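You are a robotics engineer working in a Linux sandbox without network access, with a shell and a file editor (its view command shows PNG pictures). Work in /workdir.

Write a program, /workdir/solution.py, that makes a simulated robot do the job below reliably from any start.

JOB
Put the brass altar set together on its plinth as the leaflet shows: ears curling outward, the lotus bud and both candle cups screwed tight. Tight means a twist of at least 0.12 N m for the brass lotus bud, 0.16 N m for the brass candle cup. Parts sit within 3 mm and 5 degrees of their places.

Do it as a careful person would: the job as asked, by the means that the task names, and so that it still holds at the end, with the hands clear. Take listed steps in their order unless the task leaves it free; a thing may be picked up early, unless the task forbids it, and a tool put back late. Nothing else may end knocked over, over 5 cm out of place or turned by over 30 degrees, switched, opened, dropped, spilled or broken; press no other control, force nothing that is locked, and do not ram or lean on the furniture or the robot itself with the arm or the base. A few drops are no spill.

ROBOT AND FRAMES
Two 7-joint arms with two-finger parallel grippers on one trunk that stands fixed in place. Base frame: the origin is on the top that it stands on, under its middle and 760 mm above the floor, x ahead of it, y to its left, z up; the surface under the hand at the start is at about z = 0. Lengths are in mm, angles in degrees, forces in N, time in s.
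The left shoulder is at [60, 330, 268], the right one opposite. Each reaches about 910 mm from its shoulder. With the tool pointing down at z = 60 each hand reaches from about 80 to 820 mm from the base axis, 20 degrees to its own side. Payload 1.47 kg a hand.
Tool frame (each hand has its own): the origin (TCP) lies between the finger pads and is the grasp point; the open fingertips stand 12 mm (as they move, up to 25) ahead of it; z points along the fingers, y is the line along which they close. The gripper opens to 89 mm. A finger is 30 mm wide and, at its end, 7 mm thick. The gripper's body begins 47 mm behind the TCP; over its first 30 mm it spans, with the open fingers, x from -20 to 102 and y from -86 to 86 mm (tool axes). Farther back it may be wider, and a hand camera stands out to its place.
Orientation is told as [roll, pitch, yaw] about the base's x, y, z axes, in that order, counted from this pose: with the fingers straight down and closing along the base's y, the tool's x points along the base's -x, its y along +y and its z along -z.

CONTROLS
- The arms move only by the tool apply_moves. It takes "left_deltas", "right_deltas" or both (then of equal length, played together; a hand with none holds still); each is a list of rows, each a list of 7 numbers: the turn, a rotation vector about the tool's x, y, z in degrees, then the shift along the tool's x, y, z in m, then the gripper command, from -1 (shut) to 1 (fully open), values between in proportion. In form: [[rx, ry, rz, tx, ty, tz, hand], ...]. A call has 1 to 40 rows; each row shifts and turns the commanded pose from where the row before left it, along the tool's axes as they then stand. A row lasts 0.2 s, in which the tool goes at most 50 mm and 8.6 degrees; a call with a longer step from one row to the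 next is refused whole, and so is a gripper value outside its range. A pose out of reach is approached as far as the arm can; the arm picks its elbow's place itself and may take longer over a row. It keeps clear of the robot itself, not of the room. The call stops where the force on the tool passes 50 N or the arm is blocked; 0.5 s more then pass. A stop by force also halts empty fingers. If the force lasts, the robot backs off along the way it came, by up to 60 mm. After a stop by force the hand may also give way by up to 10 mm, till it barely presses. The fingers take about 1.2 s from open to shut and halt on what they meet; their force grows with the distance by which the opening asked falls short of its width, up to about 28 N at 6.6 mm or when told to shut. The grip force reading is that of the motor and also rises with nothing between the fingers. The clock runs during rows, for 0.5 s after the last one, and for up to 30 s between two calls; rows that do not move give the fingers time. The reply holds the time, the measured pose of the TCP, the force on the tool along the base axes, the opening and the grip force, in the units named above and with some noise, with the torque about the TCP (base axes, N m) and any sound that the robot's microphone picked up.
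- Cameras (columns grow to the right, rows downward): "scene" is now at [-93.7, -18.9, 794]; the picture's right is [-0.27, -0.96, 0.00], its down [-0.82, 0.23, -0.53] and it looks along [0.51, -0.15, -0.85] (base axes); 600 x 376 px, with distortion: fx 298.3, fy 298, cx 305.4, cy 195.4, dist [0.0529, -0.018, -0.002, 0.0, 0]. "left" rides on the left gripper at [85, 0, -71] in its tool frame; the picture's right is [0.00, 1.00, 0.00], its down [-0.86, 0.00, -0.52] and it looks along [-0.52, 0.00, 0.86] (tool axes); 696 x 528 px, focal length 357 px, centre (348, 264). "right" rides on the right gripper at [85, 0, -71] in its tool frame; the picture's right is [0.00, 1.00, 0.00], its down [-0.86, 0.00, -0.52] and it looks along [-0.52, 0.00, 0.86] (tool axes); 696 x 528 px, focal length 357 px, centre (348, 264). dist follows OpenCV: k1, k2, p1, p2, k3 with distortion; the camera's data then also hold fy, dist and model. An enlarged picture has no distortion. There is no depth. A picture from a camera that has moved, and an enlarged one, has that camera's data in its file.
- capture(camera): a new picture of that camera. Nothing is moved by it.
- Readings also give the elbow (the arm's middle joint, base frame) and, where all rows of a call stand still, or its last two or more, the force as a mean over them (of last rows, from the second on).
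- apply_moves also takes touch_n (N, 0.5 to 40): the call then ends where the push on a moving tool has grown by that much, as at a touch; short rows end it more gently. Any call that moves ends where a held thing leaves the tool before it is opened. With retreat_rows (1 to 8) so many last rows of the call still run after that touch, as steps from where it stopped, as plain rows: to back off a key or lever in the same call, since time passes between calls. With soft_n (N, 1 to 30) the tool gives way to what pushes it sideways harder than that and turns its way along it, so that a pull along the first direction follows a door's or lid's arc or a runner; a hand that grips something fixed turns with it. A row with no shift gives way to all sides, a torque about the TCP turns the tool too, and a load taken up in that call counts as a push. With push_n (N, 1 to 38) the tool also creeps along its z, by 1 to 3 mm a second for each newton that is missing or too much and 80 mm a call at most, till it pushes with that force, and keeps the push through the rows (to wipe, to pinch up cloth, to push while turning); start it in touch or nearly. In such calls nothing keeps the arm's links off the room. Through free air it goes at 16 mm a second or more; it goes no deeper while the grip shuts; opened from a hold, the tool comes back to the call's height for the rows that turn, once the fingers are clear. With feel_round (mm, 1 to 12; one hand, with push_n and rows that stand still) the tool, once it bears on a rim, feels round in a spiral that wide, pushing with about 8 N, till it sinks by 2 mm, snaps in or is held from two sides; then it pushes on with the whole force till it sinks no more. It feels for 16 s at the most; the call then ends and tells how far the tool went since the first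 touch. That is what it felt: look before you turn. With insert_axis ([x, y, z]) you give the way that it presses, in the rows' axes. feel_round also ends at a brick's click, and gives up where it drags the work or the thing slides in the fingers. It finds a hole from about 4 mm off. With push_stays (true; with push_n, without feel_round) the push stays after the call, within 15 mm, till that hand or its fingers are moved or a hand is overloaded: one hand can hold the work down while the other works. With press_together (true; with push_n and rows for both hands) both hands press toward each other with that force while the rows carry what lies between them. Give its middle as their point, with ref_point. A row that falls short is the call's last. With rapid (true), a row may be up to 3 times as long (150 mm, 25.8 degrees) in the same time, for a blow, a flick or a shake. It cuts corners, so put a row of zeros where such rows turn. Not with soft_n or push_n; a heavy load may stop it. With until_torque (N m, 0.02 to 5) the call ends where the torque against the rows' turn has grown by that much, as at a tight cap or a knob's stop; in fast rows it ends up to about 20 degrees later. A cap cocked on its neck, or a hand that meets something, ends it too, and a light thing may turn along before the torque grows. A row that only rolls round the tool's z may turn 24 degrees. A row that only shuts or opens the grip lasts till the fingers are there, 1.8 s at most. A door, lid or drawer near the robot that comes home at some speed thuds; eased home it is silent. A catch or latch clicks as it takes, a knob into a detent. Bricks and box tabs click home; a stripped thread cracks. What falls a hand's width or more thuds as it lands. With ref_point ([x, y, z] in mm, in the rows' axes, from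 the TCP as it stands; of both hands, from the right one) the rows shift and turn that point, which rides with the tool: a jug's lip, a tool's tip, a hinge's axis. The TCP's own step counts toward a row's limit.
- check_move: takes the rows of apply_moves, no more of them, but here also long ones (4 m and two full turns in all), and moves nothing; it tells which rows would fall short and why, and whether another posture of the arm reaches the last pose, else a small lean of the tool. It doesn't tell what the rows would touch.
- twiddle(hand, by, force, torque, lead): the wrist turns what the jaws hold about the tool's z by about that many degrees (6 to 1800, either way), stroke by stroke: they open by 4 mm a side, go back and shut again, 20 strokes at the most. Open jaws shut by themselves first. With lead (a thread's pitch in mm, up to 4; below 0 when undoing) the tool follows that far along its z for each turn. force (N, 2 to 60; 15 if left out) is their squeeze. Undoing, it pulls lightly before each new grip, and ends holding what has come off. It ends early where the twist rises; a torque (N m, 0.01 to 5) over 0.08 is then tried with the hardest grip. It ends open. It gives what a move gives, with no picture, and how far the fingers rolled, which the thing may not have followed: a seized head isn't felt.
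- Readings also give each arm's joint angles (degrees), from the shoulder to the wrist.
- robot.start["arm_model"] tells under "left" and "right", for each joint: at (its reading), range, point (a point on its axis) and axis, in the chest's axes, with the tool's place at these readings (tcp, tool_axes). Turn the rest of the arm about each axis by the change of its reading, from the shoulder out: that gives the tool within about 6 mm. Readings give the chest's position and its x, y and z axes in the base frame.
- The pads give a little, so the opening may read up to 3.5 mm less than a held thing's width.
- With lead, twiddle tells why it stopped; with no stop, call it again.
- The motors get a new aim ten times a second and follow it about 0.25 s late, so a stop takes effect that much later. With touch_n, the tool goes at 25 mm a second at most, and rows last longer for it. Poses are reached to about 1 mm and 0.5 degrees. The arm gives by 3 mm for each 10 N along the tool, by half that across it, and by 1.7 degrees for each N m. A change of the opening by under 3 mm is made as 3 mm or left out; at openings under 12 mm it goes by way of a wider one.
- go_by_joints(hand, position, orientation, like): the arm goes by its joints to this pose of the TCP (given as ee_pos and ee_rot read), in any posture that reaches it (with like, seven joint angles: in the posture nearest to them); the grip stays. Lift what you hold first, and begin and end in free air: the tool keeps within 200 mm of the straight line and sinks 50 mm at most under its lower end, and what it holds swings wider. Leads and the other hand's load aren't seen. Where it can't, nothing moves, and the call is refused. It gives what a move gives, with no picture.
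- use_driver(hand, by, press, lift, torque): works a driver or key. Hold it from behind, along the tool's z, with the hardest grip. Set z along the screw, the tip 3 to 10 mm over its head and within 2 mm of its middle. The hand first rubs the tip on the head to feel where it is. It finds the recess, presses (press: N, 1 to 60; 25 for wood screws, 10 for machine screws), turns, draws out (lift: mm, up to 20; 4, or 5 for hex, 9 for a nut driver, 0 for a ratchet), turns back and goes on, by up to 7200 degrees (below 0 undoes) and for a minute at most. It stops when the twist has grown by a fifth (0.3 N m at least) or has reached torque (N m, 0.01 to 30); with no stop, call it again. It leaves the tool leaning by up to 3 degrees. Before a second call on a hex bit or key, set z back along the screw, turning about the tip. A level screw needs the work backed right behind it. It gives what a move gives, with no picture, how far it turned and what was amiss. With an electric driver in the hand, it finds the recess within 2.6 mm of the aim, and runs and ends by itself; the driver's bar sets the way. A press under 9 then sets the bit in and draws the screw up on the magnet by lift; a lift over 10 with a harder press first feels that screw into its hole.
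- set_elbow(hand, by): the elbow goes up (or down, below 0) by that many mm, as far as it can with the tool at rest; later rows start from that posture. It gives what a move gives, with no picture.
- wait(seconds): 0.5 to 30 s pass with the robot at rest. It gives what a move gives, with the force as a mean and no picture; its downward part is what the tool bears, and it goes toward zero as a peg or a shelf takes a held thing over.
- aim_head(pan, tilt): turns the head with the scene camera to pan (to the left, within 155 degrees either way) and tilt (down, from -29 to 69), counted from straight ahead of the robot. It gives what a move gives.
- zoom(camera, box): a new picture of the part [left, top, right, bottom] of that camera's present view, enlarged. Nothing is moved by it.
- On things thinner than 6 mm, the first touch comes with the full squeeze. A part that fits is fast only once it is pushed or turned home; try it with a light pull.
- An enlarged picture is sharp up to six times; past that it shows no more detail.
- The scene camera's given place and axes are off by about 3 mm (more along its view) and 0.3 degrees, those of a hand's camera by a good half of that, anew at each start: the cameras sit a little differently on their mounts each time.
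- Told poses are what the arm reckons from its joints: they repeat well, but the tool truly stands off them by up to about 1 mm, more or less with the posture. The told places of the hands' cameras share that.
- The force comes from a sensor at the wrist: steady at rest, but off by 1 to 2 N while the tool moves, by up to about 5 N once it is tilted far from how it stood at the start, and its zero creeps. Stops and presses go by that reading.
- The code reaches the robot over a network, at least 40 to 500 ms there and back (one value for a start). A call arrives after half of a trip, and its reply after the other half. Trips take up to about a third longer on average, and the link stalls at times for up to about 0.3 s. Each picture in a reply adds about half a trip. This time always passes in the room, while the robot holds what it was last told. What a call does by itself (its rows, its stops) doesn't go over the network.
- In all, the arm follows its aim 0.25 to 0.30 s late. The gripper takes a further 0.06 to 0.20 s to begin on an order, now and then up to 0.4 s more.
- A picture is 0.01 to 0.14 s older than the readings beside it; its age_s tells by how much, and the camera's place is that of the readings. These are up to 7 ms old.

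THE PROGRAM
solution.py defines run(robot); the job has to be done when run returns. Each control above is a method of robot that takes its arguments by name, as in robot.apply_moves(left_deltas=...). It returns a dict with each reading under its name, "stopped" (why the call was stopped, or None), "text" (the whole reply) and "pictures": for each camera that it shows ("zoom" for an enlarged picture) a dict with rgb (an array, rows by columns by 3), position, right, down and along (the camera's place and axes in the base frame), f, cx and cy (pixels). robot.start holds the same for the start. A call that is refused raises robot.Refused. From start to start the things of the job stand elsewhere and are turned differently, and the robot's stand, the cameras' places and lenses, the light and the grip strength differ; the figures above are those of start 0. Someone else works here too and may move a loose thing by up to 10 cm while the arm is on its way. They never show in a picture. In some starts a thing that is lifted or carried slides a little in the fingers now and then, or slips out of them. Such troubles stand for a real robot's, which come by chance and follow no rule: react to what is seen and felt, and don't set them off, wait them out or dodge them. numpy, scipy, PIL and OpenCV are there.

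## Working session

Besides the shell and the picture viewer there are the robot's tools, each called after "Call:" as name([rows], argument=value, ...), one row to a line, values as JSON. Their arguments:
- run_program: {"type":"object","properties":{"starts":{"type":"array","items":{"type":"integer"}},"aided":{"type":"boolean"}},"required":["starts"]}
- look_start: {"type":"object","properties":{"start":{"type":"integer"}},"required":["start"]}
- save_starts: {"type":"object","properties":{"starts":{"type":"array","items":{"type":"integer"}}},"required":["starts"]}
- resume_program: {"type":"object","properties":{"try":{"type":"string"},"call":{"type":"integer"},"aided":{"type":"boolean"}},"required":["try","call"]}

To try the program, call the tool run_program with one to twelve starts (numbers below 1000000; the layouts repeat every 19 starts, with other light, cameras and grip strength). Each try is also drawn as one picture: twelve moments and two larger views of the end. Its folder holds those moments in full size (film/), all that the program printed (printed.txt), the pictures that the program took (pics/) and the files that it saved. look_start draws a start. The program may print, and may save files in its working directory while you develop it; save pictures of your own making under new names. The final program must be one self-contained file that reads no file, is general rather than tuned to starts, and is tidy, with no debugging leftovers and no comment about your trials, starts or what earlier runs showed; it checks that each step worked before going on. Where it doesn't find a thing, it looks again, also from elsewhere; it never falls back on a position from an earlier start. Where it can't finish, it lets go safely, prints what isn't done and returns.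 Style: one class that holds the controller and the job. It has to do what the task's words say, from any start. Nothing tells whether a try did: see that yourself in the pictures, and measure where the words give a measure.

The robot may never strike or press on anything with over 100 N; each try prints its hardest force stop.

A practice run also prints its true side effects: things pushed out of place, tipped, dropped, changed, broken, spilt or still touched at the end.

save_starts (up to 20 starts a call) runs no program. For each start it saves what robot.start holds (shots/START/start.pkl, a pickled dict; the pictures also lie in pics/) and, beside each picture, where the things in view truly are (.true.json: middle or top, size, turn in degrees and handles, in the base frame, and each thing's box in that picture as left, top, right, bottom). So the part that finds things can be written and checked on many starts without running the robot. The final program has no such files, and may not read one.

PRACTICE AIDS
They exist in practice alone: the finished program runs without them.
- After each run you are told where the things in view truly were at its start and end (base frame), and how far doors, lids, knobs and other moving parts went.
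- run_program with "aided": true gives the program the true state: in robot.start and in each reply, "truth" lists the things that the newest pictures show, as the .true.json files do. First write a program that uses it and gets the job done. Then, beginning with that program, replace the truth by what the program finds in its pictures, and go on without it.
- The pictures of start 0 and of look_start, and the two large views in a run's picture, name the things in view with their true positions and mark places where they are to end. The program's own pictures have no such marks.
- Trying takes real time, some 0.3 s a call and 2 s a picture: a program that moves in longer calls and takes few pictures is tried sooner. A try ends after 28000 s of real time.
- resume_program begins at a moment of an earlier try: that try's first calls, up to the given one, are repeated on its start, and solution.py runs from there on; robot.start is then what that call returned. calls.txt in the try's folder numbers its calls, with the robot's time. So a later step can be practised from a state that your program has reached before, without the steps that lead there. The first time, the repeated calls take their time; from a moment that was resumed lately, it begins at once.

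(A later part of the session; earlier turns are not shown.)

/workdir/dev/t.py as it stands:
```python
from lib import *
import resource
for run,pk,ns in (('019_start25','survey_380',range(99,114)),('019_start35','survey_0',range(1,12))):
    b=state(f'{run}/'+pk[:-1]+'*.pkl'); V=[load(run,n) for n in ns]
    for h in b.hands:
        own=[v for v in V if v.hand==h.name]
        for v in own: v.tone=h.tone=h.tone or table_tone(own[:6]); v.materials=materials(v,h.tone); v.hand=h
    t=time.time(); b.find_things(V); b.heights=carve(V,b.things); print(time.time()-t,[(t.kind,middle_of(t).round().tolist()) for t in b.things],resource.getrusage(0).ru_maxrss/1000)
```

```bash
cd /workdir && ls && ls runs | tail -30 && wc -l src/*.py dev/*.py && cat build.sh
```

```text
build.sh
dev
pics
runs
shots
solution.py
src
start0
tmp
014_start0
015_start0
016_start0
017_start0
018_start22
018_start24
018_start25
018_start26
019_start21
019_start22
019_start23
019_start25
019_start27
019_start28
019_start29
019_start30
019_start31
019_start33
019_start35
020_start23
020_start25
021_start27
022_start19
022_start22
022_start23
022_start32
022_start34
022_start35
022_start37
022_start44
   203 src/p1_geometry.py
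   419 src/p2_vision.py
   107 src/p3_motion.py
   824 src/p4_job.py
    23 dev/col.py
     8 dev/col2.py
     7 dev/e.py
    17 dev/ed.py
    21 dev/exp.py
    22 dev/faults.py
    83 dev/fitdim.py
    15 dev/heldset.py
    35 dev/lib.py
    32 dev/plan1.py
    21 dev/prof.py
    15 dev/r2.py
    17 dev/r3.py
    27 dev/rect.py
     1 dev/resume.py
    19 dev/sum.py
     8 dev/t.py
    44 dev/t1.py
    19 dev/t2.py
     8 dev/t3.py
    13 dev/t4.py
   102 dev/tail.py
    82 dev/vis0.py
  2192 total
#!/bin/sh
cd /workdir; cat src/p1_geometry.py src/p2_vision.py src/p3_motion.py src/p4_job.py > solution.py
for t in "$@"; do cat dev/$t.py >> solution.py; done
python3 -c "import solution" && wc -l solution.py
```

```bash
cd /workdir && cat src/p1_geometry.py src/p2_vision.py
```

```text
"""Puts the brass altar set together on its plinth, in the order of the leaflet.

Every thing is modelled as a union of convex pieces. The hand cameras find the things by
their silhouettes and measure them by their edges. Lengths are in mm, angles in degrees,
forces in N; poses are 4 x 4 matrices in the base frame.
"""
from contextlib import suppress
from functools import lru_cache
from itertools import product
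from types import SimpleNamespace as Record

import cv2
import numpy as np
from numpy.linalg import inv, norm
from scipy import ndimage
from scipy.spatial import ConvexHull
from scipy.spatial.transform import Rotation


# ---------------------------------------------------------------- poses

def shift(x, y, z):
    pose = np.eye(4)
    pose[:3, 3] = x, y, z
    return pose


def turn(x, y, z):
    """The pose that turns by a rotation vector."""
    pose = np.eye(4)
    pose[:3, :3] = cv2.Rodrigues(np.radians([x, y, z]))[0]
    return pose


def twist(six):
    return shift(*six[:3]) @ turn(*six[3:])


def turn_of(pose):
    return Rotation.from_matrix(pose[..., :3, :3]).as_rotvec(degrees=True)


def moved(pose, points):
    return np.asarray(points, float) @ pose[:3, :3].T + pose[:3, 3]


def raised(pose, by):
    return shift(0, 0, by) @ pose


def unit(vectors):
    return vectors / np.maximum(norm(vectors, axis=-1, keepdims=True), 1e-9)


def heading(vector):
    return np.degrees(np.arctan2(vector[..., 1], vector[..., 0]))


def tilt_of(pose):
    return np.degrees(np.arccos(np.clip(pose[2, 2], -1, 1)))


def tool_pose(at, yaw, lean=0):
    """Fingers down, the camera looking toward yaw; a lean points the fingers that way too."""
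    return shift(*at) @ turn(0, 0, yaw) @ turn(0, 180 - lean, 0)


# ---------------------------------------------------------------- shapes

def ring(radius, z, x=0):
    angle = np.linspace(0, 2 * np.pi, 40, endpoint=False)
    return np.c_[x + radius * np.cos(angle), radius * np.sin(angle), np.full(len(angle), z)]


def oblong(half_x, half_y, z, x=0):
    return np.array([(x + a * half_x, b * half_y, z) for a, b in ((1, 1), (-1, 1), (-1, -1), (1, -1))], float)


def lathe(*profile):
    return [np.vstack([ring(*a), ring(*b)]) for a, b in zip(profile, profile[1:]) if b[1] > a[1]]


def box(x, y, z):
    return [np.array(list(product(x, y, z)), float)]


def plate(half, *outline):
    return [np.array([(x, y, z) for x, z in outline for y in (-half, half)], float)]


def solid(material, pieces, rims=()):
    """A union of convex pieces; rims are the edges of dark hollows in its upper faces."""
    planes = [np.unique(ConvexHull(piece).equations.round(5), axis=0) for piece in pieces]
    points = np.vstack(pieces)
    middle = (points.min(0) + points.max(0)) / 2
    return Record(material=material, pieces=pieces, rims=rims, points=points, middle=middle,
                  radius=norm(points - middle, axis=1).max(), planes=np.vstack(planes),
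                  first_planes=np.cumsum([0] + [len(p) for p in planes[:-1]]))


SHAPES = {
    'plinth': solid('rosewood', box((-165, 165), (-50, 50), (0, 32)),
                    [ring(28.9, 32, -120), ring(28.9, 32, 120), oblong(28.9, 22.9, 32)]),
    'block': solid('wood', box((-60, 60), (-25, 25), (0, 22))),
    'candlestick': solid('brass', lathe(
        (28, 0), (28, 10.7), (17.8, 19), (10, 28), (8, 46.6), (15, 54.6), (15, 64.4), (8, 73), (8, 96.9),
        (12, 101.7), (12, 105.8), (2.9, 105.8), (2.9, 122.8))),
    'censer': solid('brass', lathe(
        (19, 10), (17, 17), (31, 30), (42.3, 40.3), (46, 50.6), (43.55, 62.9), (29.2, 76.1), (29.25, 92.7))
        + box((-28.1, 28.1), (-22.1, 22.1), (0, 10)) + box((-64.9, 64.9), (-6.75, 6.75), (45.3, 64.9)),
        [oblong(5.6, 3.6, 64.9, -56.6), oblong(5.6, 3.6, 64.9, 56.6)]),
    'ear': solid('brass', plate(3, (-4.5, 1.2), (4.5, 1.2), (5, 2.5), (5, 16), (-5, 16), (-5, 2.5))
                 + plate(3, (-6.9, 16), (6.9, 16), (6.9, 46.5), (-4.6, 53))
                 + plate(3, (-4.6, 53), (6.9, 46.5), (16, 61.8), (8.5, 72.7))
                 + plate(3, (8.5, 72.7), (16, 61.8), (27.5, 63), (29.3, 68.5), (28.5, 72), (21, 76.2), (17, 76.2))),
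    'lid': solid('brass', lathe(
        (23.9, 0), (24.6, 6.6), (29.1, 6.6), (29.1, 15.8), (26.55, 23.2), (19.8, 29.4), (11, 33.2), (2.9, 34),
        (2.7, 44.5))),
    'bud': solid('brass', lathe((10, 0), (9.9, 3), (8.5, 6), (12.45, 12.9), (12.45, 23.1), (7.9, 32.2), (1, 39.1))),
    'pan': solid('brass', lathe((14, 0), (29.15, 4.2), (29.15, 15))),
    'cup': solid('brass', lathe((11, 0), (11, 4), (8, 8.2), (9, 15.1), (13, 20), (13, 40.1)), [ring(10.5, 40.1)]),
}

# The turns in which a thing can lie at rest on a level top.
RESTS = {
    'plinth': [(0, 0, 0)],
    'block': [(0, 0, 0)],
    'candlestick': [(0, 0, 0), (99.5, 0, 0)],
    'censer': [(0, 0, 0), (65, 0, 0), (110, 0, 0), (180, 0, 0)],
    'ear': [(90, 0, 0), (-90, 0, 0)],
    'lid': [(0, 0, 0), (137, 0, 0)],
    'bud': [(0, 0, 0), (90, 0, 0)],
    'pan': [(0, 0, 0), (180, 0, 0)],
    'cup': [(0, 0, 0), (83, 0, 0), (180, 0, 0)],
}
ROUND = ('candlestick', 'lid', 'bud', 'pan', 'cup')


def look_alikes(kind):
    """The kinds that only a close look tells from this one."""
    return next((group for group in (('lid', 'pan'), ('bud', 'cup')) if kind in group), (kind,))


def thing_of(kind, pose):
    return Record(kind=kind, shape=SHAPES[kind], pose=pose)


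def middle_of(thing):
    return moved(thing.pose, thing.shape.middle)


def resting(kind, rest, yaw, at):
    """The pose of a thing that rests on the level at[2] with its middle over at."""
    shape = SHAPES[kind]
    pose = turn(0, 0, yaw) @ turn(*rest) @ shift(*-shape.middle)
    return shift(at[0], at[1], at[2] - moved(pose, shape.points)[:, 2].min()) @ pose


def fingertip(opening):
    """How far the fingertips stand ahead of the TCP; they swing on links."""
    return np.sqrt(55 ** 2 - (opening / 2 - 9) ** 2) - 29.5


@lru_cache(maxsize=None)
def hand_shape(opening):
    """The gripper with its camera, in the tool frame."""
    half, tip = opening / 2, fingertip(opening)
    elbow_y, elbow_z = np.interp(opening, (0, 25, 89), (54, 65, 87)), np.interp(opening, (0, 25, 89), (-39, -43, -66))
    link = [(x, y, z) for x in (-8, 8) for y, z in (
        (half + 16, tip - 42), (half + 12, tip - 53), (elbow_y, elbow_z + 2), (elbow_y - 8, elbow_z - 14))]
    strut = [(x, y, z) for x in (-15, 15) for y, z in ((half + 5, tip - 42), (half + 18, tip - 42), (13, -76), (27, -76))]
    finger = (box((-16, 16), (half, half + 6.5), (tip - 42, tip - 1))
              + box((-9, 9), (half + 6, half + 14), (tip - 46, tip - 7)) + [np.array(link), np.array(strut)])
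    body = (box((-26, 26), (-52, 52), (-100, -47)) + box((-38, 38), (-50, 50), (-185, -100))
            + box((-56, -26), (-18, 18), (-120, -81)) + box((38, 80), (-6, 6), (-125, -88))
            + box((74, 112), (-14, 14), (-98, -60)) + lathe((46, -295), (46, -185)))
    fingers = finger + [piece * (1, -1, 1) for piece in finger]
    return Record(fingers=solid('hand', fingers), skin=np.vstack([skin_of(piece) for piece in fingers + body]))


def skin_of(piece):
    """Points along the lines between the corners of a convex piece."""
    spacing = max(7, np.ptp(piece, axis=0).min() / 4)
    lines = [np.linspace(a, b, int(norm(a - b) / spacing) + 2) for i, a in enumerate(piece) for b in piece[:i]]
    points = np.vstack([piece] + lines)
    first = np.unique((points / spacing).round(), axis=0, return_index=True)[1]
    return np.vstack([piece, points[first]])


def first_hit(thing, eye, points):
    """Where the rays from eye through points first meet a thing: 1 at the point, inf for a miss."""
    local = inv(thing.pose)
    eye, shape = moved(local, eye), thing.shape
    rays = moved(local, points) - eye
    hits = np.full(len(rays), np.inf)
    near = norm(np.cross(unit(rays), shape.middle - eye), axis=1) < shape.radius
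    if near.any():
        slope = rays[near] @ shape.planes[:, :3].T + 1e-12
        at = -(shape.planes[:, :3] @ eye + shape.planes[:, 3]) / slope
        enter = np.maximum.reduceat(np.where(slope < 0, at, 0), shape.first_planes, axis=1)
        leave = np.minimum.reduceat(np.where(slope > 0, at, np.inf), shape.first_planes, axis=1)
        hits[near] = np.where(enter < leave, enter, np.inf).min(1)
    return hits


# ---------------------------------------------------------------- pictures

def camera_pose(picture):
    pose = shift(*picture['position'])
    pose[:3, :3] = Rotation.from_matrix(np.transpose([picture[k] for k in ('right', 'down', 'along')])).as_matrix()
    return pose


def view_of(picture, correction):
    told = camera_pose(picture)
    return Record(told=told, pose=told @ correction, f=picture['f'],
                  centre=np.array([picture['cx'], picture['cy']]) - 0.5,
                  rgb=cv2.GaussianBlur(np.asarray(picture['rgb'], np.float32), (0, 0), 0.8))


def project(view, points):
    local = moved(inv(view.pose), points)
    return view.centre + view.f * local[..., :2] / np.maximum(local[..., 2:], 1)


def inside(view, pixels, margin=0):
    return ((pixels >= margin) & (pixels <= np.array(view.rgb.shape[1::-1]) - 1 - margin)).all(-1)


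def sample(image, pixels):
    return cv2.remap(np.asarray(image, np.float32), pixels.astype(np.float32), None, cv2.INTER_LINEAR)


def fill(image, pixels, value=1):
    hull = cv2.convexHull(np.round(np.clip(pixels, -2000, 2000) * 8).astype(np.int32))
    cv2.fillConvexPoly(image, hull, value, shift=3)


def disc(radius):
    return cv2.getStructuringElement(cv2.MORPH_ELLIPSE, (2 * radius + 1, 2 * radius + 1))


def silhouette(view, things, grow=0):
    mask = np.zeros(view.rgb.shape[:2], np.uint8)
    for thing in things:
        for piece in thing.shape.pieces:
            fill(mask, project(view, moved(thing.pose, piece)))
    return cv2.dilate(mask, np.ones((2 * grow + 1, 2 * grow + 1), np.uint8)) > 0


def chain_mask(view, chains):
    """The pixels that chains of balls cover; each chain has rows of x, y, z and radius."""
    mask = np.zeros(view.rgb.shape[:2], np.uint8)
    ball = unit(np.array(list(product((-1, 0, 1), repeat=3)), float))
    for link in (np.linspace(a, b, 12) for chain in chains for a, b in zip(chain, chain[1:])):
        for *centre, radius in link[moved(inv(view.pose), link[:, :3])[:, 2] > link[:, 3] + 20]:
            fill(mask, project(view, centre + radius * ball))
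    return mask > 0


def tones(rgb):
    """Redness, yellowness and brightness, as logarithms."""
    red, green, blue = np.moveaxis(np.log(rgb + 6), -1, 0)
    return red - green, green - blue, (red + green + blue) / 3


def table_tone(views):
    """The commonest pale colour in these views: the table under this light and camera."""
    red, yellow, bright = tones(np.vstack([view.rgb[::4, ::4].reshape(-1, 3) for view in views]))
    pale = bright > np.median(bright) - 0.4
    green, warm = (yellow - red)[pale], (yellow + red)[pale]
    level = np.percentile(green, 75)
    for _ in range(5):
        near = abs(green - level) < 0.03
        level = np.median(green[near])
    return (np.median(warm[near]) - level) / 2, (np.median(warm[near]) + level) / 2


def materials(view, table):
    """Masks of what each pixel is made of."""
    red, yellow, bright = tones(view.rgb)
    red, yellow = red - table[0], yellow - table[1]
    bare = (abs(cv2.blur(yellow - red, (3, 3))) < 0.045) & (abs(yellow + red) < 0.25)
    bare &= bright > np.percentile(bright, 75) - 0.8
    brass = (yellow > 0.36) & (red > 0.26 * yellow) & (yellow - red > 0.17)
    brass |= ndimage.binary_dilation(brass, np.ones((3, 3))) & (yellow > 0.22) & (yellow - red > 0.1)
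    wood = (red > 0.17) & (yellow > 0.17) & (abs(yellow - red) < 0.15)
    return {'table': ndimage.binary_opening(bare, np.ones((5, 5))),
            'brass': ndimage.binary_fill_holes(brass) & ~ndimage.binary_opening(bare, np.ones((9, 9))),
            'wood': ndimage.binary_opening(wood, np.ones((3, 3))),
            'rosewood': (red - yellow > 0.14) & (red > 0.17) & (yellow < 0.2)}


# ---------------------------------------------------------------- measuring by edges

def along_loop(view, loop, spacing):
    """Points along a closed line, with the picture's normals that point out of it."""
    pixels = project(view, loop)
    sides = np.roll(pixels, -1, 0) - pixels
    ends = np.r_[0, np.cumsum(norm(sides, axis=1))]
    at = np.arange(spacing / 2, ends[-1], spacing)
    side = np.searchsorted(ends, at) - 1
    share = ((at - ends[side]) / np.diff(ends)[side])[:, None]
    normals = sides[:, ::-1] * (1, -1)
    return (loop[side] * (1 - share) + np.roll(loop, -1, 0)[side] * share,
            unit(normals[side]) * np.sign((normals * pixels).sum()))


def outline(view, thing, others):
    """The visible edges of a thing: points, normals in the picture, and which are rims."""
    eye, shape = view.pose[:3, 3], thing.shape
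    spacing = max(3, view.f / norm(middle_of(thing) - eye) * min(shape.radius / 30, 2))
    loops = [moved(thing.pose, piece) for piece in shape.pieces]
    loops = [p[cv2.convexHull(project(view, p).astype(np.float32), returnPoints=False)[:, 0]] for p in loops]
    rims = [moved(thing.pose, rim) for rim in shape.rims] if tilt_of(thing.pose) < 30 else []
    lines = [along_loop(view, loop, spacing) for loop in loops + rims]
    points, normals = (np.vstack(part) for part in zip(*lines))
    rim = np.concatenate([np.full(len(line[0]), i >= len(loops)) for i, line in enumerate(lines)])
    keep = inside(view, project(view, points), 6)
    if shape.material != 'brass':
        keep &= moved(inv(thing.pose), points)[:, 2] > shape.points[:, 2].max() - 0.1
    out = normals @ view.pose[:3, :2].T
    for step in (0.2, 1.0):
        keep[keep] = rim[keep] | np.isinf(first_hit(thing, eye, (points + step * out)[keep]))
    keep[keep & rim] = first_hit(thing, eye, points[keep & rim]) > 0.99
    for other in others:
        beyond = first_hit(other, eye, (points + 1.2 * out)[keep])
        before = first_hit(other, eye, (points - 0.8 * out)[keep])
        alike = other.shape.material == shape.material
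        keep[keep] = (before > 0.995) & np.where(alike & ~rim[keep], np.isinf(beyond), beyond > 0.995)
    return points[keep], normals[keep], rim[keep]


def edges(view, thing, others, reach):
    """Searches a view for the thing's edges within reach of where they should be.

    Gives the model's points, the normals of the planes through the camera and the edges
    found, each point's distance from its plane, and whether an edge was found at all.
    """
    points, normals, rim = outline(view, thing, others)
    if not len(points):
        return points, points, np.zeros(0), np.zeros(0, bool)
    eye = view.pose[:3, 3]
    span = max(reach * view.f / norm(points.mean(0) - eye), 2.5)
    step = max(span / 14, 0.7)
    offsets = np.arange(-int(span / step) - 5, int(span / step) + 6) * step
    pixels = project(view, points)
    lines = pixels[:, None] + offsets[:, None] * normals[:, None]
    across = normals[:, None, ::-1] * (1, -1) * max(step, 1.2)
    limit = np.array(view.rgb.shape[1::-1]) - 1
    colours = sum(sample(view.rgb, np.clip(lines + k * across, 0, limit)) for k in (-1, 0, 1)) / 3
    slope = norm(colours[:, 5:-3] - colours[:, 3:-5], axis=-1)
    red, yellow, bright = tones(colours)
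    yellow = np.minimum(yellow - view.tone[1], 1 if thing.kind == 'ear' else 0.5)  # no edges within the brass
    tone = {'brass': yellow, 'rosewood': red - yellow, 'wood': red}[thing.shape.material]
    tone = np.where(rim[:, None], -bright, tone)
    score = slope * np.clip((tone[:, :-8] - tone[:, 8:] - 0.03) * 4, 0, 1)
    row, best = np.arange(len(points)), score[:, 1:-1].argmax(1) + 1
    low, peak, high = (slope[row, best + k] for k in (-1, 0, 1))
    between = np.clip((low - high) / np.minimum(2 * (low - 2 * peak + high), -1e-3), -1, 1)
    found = (pixels + (offsets[best + 4] + between * step)[:, None] * normals - view.centre) / view.f
    planes = unit(np.c_[normals, -(normals * found).sum(1)]) @ view.pose[:3, :3].T
    return points, planes, ((points - eye) * planes).sum(1), score[row, best] > 1.5


def leverage(points, planes, frame):
    """How the distances from the planes change with a small twist in a frame."""
    planes = planes @ frame[:3, :3]
    return np.c_[planes, np.radians(np.cross(moved(inv(frame), points), planes))]


def robust_step(slopes, gaps, weights, sofar, spread, scale):
    """The change of parameters that closes the gaps, with outliers played down."""
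    step = np.zeros(len(spread))
    for width in scale * np.array([4, 3, 2, 1.5, 1, 1, 1]):
        weighted = slopes.T * weights / (1 + ((gaps + slopes @ step) / width) ** 2) ** 2
        step = np.linalg.solve(weighted @ slopes + np.diag(spread ** -2.0), -weighted @ gaps - sofar / spread ** 2)
    return step


def fit(thing, views, others, spread, frame=None, reaches=(6, 4, 2, 1, 1)):
    """Fits a thing's pose to its edges; spread is how far each of its six freedoms may be off.

    Gives the pose, how many points of the outline are visible, the share of them that lie
    on an edge, and that share for the upper and lower ends of the outline alone.
    """
    frame = shift(*middle_of(thing)) if frame is None else frame
    trial, total = thing_of(thing.kind, thing.pose), np.zeros(7)
    spread = np.r_[spread, 0.02]  # the seventh freedom swells the outline, as blur and glare do
    for reach in reaches:
        seen = [edges(view, trial, others + view.blinds + view.held, reach) for view in views]
        points, planes, gaps, found = (np.concatenate(part) for part in zip(*seen))
        if found.sum() < 8:
            return Record(pose=thing.pose, count=len(found), match=0.0, ends=0.0)
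        slopes = np.c_[leverage(points, planes, frame @ twist(total[:6])), np.ones(len(gaps))]
        step = robust_step(slopes, gaps + total[6], found * 3000 / max(found.sum(), 100), total, spread, reach / 4)
        total += step
        trial.pose = frame @ twist(total[:6]) @ inv(frame) @ thing.pose
    tolerance = 0.3 + 0.5 * norm(middle_of(trial) - views[0].pose[:3, 3]) / views[0].f
    good = found & (abs(gaps + slopes[:, :6] @ step[:6]) < tolerance)
    ends = abs(planes @ views[0].pose[:3, 0]) < 0.7
    return Record(pose=trial.pose, count=len(good), match=good.mean(), ends=good[ends].sum() / max(ends.sum(), 1))


def fit_camera(views, things):
    """Finds how a camera sits off its told place, from views of the same standing things."""
    spread = np.r_[3, 3, 3, 0.3, 0.3, 0.3, np.tile([9, 9, 0.15, 0.02, 0.02, 5], len(things)),
                   np.tile([0.25, 0.25, 0.25, 0.02, 0.02, 0.02], len(views))]
    total = np.zeros((len(spread) // 6, 6))
    starts = [(shift(*middle_of(thing)), thing.pose) for thing in things]
    for reach in (8, 5, 3, 2, 1, 1):
        rows = []
        for (i, thing), (j, view) in product(enumerate(things, 1), enumerate(views, 1 + len(things))):
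            others = [other for other in things if other is not thing] + view.blinds
            points, planes, gaps, found = edges(view, thing, others, reach)
            slopes = np.zeros((len(points), len(total), 6))
            slopes[:, i] = leverage(points, planes, starts[i - 1][0])
            slopes[:, 0] = slopes[:, j] = -leverage(points, planes, view.pose)
            rows.append((slopes.reshape(-1, total.size), gaps, found * 8.0))
        total += robust_step(*map(np.concatenate, zip(*rows)), total.ravel(), spread, reach / 3).reshape(-1, 6)
        for thing, (frame, pose), six in zip(things, starts, total[1:]):
            thing.pose = frame @ twist(six) @ inv(frame) @ pose
        for view, six in zip(views, total[1 + len(things):]):
            view.pose = view.told @ twist(total[0]) @ twist(six)
    return twist(total[0])


# ---------------------------------------------------------------- finding things

CELL = 2.0
CORNER = np.array([-400.0, -1200.0])
CELLS = (1000, 800)


def cell_of(points):
    return (np.asarray(points)[..., :2] - CORNER) / CELL


def level_pixels(view, z, every=1):
    """Where a view sees the cells of the map at a height, as rows along y by columns along x."""
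    y, x = np.ogrid[:CELLS[0]:every, :CELLS[1]:every]
    frame = (inv(view.pose) @ shift(*CORNER, z)).astype(np.float32)
    right, down, along = (np.float32(a * CELL * x) + np.float32(b * CELL * y) + c for a, b, _, c in frame[:3])
    return np.dstack([right, down]) * np.float32(view.f) / np.maximum(along, 1)[..., None] + np.float32(view.centre)


def shadow(view, kind, pose):
    """The cells of the table that a thing hides from a camera, and the corner of that patch."""
    eye, shape = view.pose[:3, 3], SHAPES[kind]
    points = moved(pose, shape.points)
    cells = cell_of(eye + (points - eye) * eye[2] / np.maximum(eye[2] - points[:, 2:], eye[2] / 4))
    corner = np.floor(cells.min(0)).astype(int)
    size = np.ceil(cells.max(0)).astype(int) - corner + 1
    patch = np.zeros(size[::-1] * 4, np.uint8)
    for part in np.split(cells - corner, np.cumsum([len(piece) for piece in shape.pieces[:-1]])):
        fill(patch, part * 4 + 1.5, 255)
    return cv2.resize(patch, size, interpolation=cv2.INTER_AREA) / np.float32(255), corner


def cut(image, corner, size):
    return cv2.getRectSubPix(image, tuple(map(int, size)), tuple(map(float, corner + (np.array(size) - 1) / 2)))


def slide(views, maps, kind, pose, reach):
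    """Slides a thing over the table to where its silhouettes cover the most evidence."""
    cells = int(reach / CELL)
    gains = 0
    for view, evidence in zip(views, maps):
        patch, corner = shadow(view, kind, pose)
        window = cut(evidence, corner - cells, np.array(patch.shape[::-1]) + 2 * cells)
        gains = gains + cv2.matchTemplate(window, patch, cv2.TM_CCORR)
    row, column = np.unravel_index(gains.argmax(), gains.shape)
    return gains.max(), shift((column - cells) * CELL, (row - cells) * CELL, 0) @ pose


def yaws_of(kind, rest):
    if kind in ROUND and rest[0] % 180 == 0:
        return [0]
    whole = 180 if rest[0] % 180 == 0 else 360
    return np.linspace(0, whole, int(np.radians(whole) * SHAPES[kind].radius / 8), endpoint=False)


def best_guess(views, maps, kinds, at, reach):
    """The kind and resting pose that explain the most of the evidence near a place."""
    options = []
    for kind, rest in ((kind, rest) for kind in kinds for rest in RESTS[kind]):
        shadows = [shadow(view, kind, resting(kind, rest, 0, at)) for view in views]
        margin = int((reach + SHAPES[kind].radius / 2) / CELL)
        there = sum((cut(evidence, corner - margin, np.array(patch.shape[::-1]) + 2 * margin) > 0).sum()
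                    for evidence, (patch, corner) in zip(maps, shadows))
        area = sum(patch.sum() for patch, _ in shadows)
        if there > 0.35 * area:
            options.append((area, kind, rest))
    best = Record(gain=0)
    for area, kind, rest in sorted(options, reverse=True):
        if area < best.gain:
            break
        poses = (resting(kind, rest, yaw, at) for yaw in yaws_of(kind, rest))
        pose = max((slide(views[:3], maps[:3], kind, pose, reach) for pose in poses), key=lambda found: found[0])[1]
        pivot = shift(*moved(pose, SHAPES[kind].middle))
        poses = (pivot @ turn(0, 0, k * 150 / SHAPES[kind].radius) @ inv(pivot) @ pose for k in (0, -1, 1, -2, 2))
        gain, pose = max((slide(views, maps, kind, pose, 10) for pose in poses), key=lambda found: found[0])
        shadows = [shadow(view, kind, pose) for view in views]
        seen = sum((patch * (cut(evidence, corner, patch.shape[::-1]) != 0)).sum()
                   for evidence, (patch, corner) in zip(maps, shadows))
        if gain > max(best.gain, 0.55 * seen) and seen > 0.45 * area:
            best = Record(gain=gain, thing=thing_of(kind, pose))
    return best


def evidence_for(view, material, known):
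    """Per pixel: above 0 for unexplained material, below 0 for anything else, 0 where nothing is seen."""
    masks = view.materials
    own = masks[material]
    if material == 'rosewood':  # the parts hide much of the plinth
        own = own | masks['brass'] & (cv2.morphologyEx(np.uint8(own), cv2.MORPH_CLOSE, disc(45)) > 0)
    picture = np.select([own, masks['table'], masks['brass']], [1, -1, 0], -0.8)
    picture[view.blind | silhouette(view, [thing for thing in known if thing.shape.material == material], 3)] = 0
    return picture.astype(np.float32)


def detect(views, known, wanted, ground):
    """Finds the wanted things, all of one material, where the known ones explain nothing."""
    groups, found, tried = [look_alikes(kind) for kind in wanted], [], set()
    pixels = [level_pixels(view, 0) for view in views]
    levels = [[level_pixels(view, z, 2) for view in views] for z in (8, 38)]
    while groups:
        pictures = [evidence_for(view, SHAPES[wanted[0]].material, known + found) for view in views]
        maps = [sample(picture, at) for picture, at in zip(pictures, pixels)]
        spots = False
        for level in levels:
            votes = np.array([sample(picture, at) for picture, at in zip(pictures, level)])
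            ayes = (votes > 0.5).sum(0)
            spots = spots | (ayes >= min(2, len(views))) & (ayes > 0.45 * (votes != 0).sum(0)) & (votes.min(0) > -0.95)
        kinds, guesses = sorted(set(sum(groups, ()))), []
        for rows, columns in ndimage.find_objects(ndimage.label(spots)[0]):
            ends = (columns.start, rows.start), (columns.stop, rows.stop)
            low, high = (np.array(ends) - 0.5) * 2 * CELL + CORNER
            if ends in tried or (high - low).max() < 0.4 * min(SHAPES[kind].radius for kind in kinds):
                continue
            shares = [np.mean(cut(evidence, cell_of(low).round() - 8, (high - low) / CELL + 16) != 0) for evidence in maps]
            use = [i for i in np.argsort(shares)[::-1][:5] if shares[i] > 0.5 * max(shares)]
            at = (low + high) / 2
            guess = best_guess([views[i] for i in use], [maps[i] for i in use], kinds, (*at, ground(at)),
                               (high - low).max() / 2 + 12)
            if guess.gain:
                guesses.append(guess)
            else:
                tried.add(ends)
        fresh = []
        for guess in sorted(guesses, key=lambda g: -g.gain):
            apart = all(norm(middle_of(guess.thing) - middle_of(other)) > other.shape.radius + 25 for other in fresh)
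            if apart and look_alikes(guess.thing.kind) in groups:
                groups.remove(look_alikes(guess.thing.kind))
                fresh.append(guess.thing)
        if not fresh:
            break
        found += fresh
    return found


def resting_spread(thing):
    """How far a resting thing may be off in x, y, z and turned about them."""
    upright = abs(thing.pose[2, 2]) > 0.98
    if upright:
        return 8, 8, 0.2, 0.1, 0.1, 0.01 if thing.kind in ROUND else 6
    return 8, 8, 0.4, 2, 2, 15


def pierced(view, pose):
    """Whether a pan's hole is seen at a pose; from above, a pan and the lid have the same outline."""
    _, yellow, bright = tones(sample(view.rgb, project(view, moved(pose, (0, 0, 2)))[None, None])[0, 0])
    return yellow - view.tone[1] < 0.33 and bright > np.log(np.median(view.rgb)) - 1.1


def identify(views, guess, others, level):
    """Tells a thing from its look-alikes and finds how it rests, from close views."""
    results = []
    at = (*middle_of(guess)[:2], level)
    for kind in look_alikes(guess.kind):
        for rest in RESTS[kind]:
            if len(look_alikes(kind)) == 1:
                poses = [guess.pose] * (rest == RESTS[kind][0])
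            else:
                poses = [resting(kind, rest, yaw, at) for yaw in yaws_of(kind, rest)[::2]]
            for pose in poses:
                trial = thing_of(kind, pose)
                result = fit(trial, views, others, resting_spread(trial), reaches=(9, 7, 5, 3, 2, 1, 1))
                odds = -0.12 * (rest[0] == 180) + (kind == 'pan') * (0.4 if pierced(views[0], result.pose) else -0.2)
                results.append(Record(kind=kind, odds=odds, **vars(result)))
    return max(results, key=lambda result: result.match + result.odds)


def support(views, thing, others):
    """The share of a thing's visible silhouette that has its colour; None where little is visible."""
    agree = visible = whole = 0
    for view in views:
        mask = silhouette(view, [thing])
        whole = max(whole, shadow(view, thing.kind, thing.pose)[0].sum() * (CELL * view.f / view.pose[2, 3]) ** 2 / 2)
        if mask.any():
            mask &= ~view.blind & ~silhouette(view, [other for other in others if other.shape.material == 'brass'], 2)
            own = view.materials[thing.shape.material]
            bare = view.materials['table'] | view.materials['rosewood'] | view.materials['wood']
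            agree += (mask & own).sum()
            visible += (mask & (own | bare)).sum()
    return agree / visible if visible > 0.3 * whole else None


def carve(views, things):
    """A map of how high unknown things may stand: space seen against the bare table is free."""
    marks = []
    for view in views:
        free = view.materials['table'] | silhouette(view, things, 9)
        marks.append(np.where(view.blind, 0, np.where(ndimage.binary_closing(free, np.ones((5, 5))) | free, -9, 1)))
    heights = unknown = 0
    for z in range(0, 300, 10):
        votes = np.array([sample(mark, level_pixels(view, z, 4)) for view, mark in zip(views, marks)])
        solid_here = votes.min(0) > -4
        if z == 0:
            unknown = solid_here & (votes.max(0) > 0.5)
        heights = np.where(unknown & solid_here & ((heights == z) | ((votes > 0.5).sum(0) > 2)), z + 10, heights)
    return np.roll(np.kron(heights, np.ones((4, 4))), (-2, -2), (0, 1)).astype(np.float32)
```

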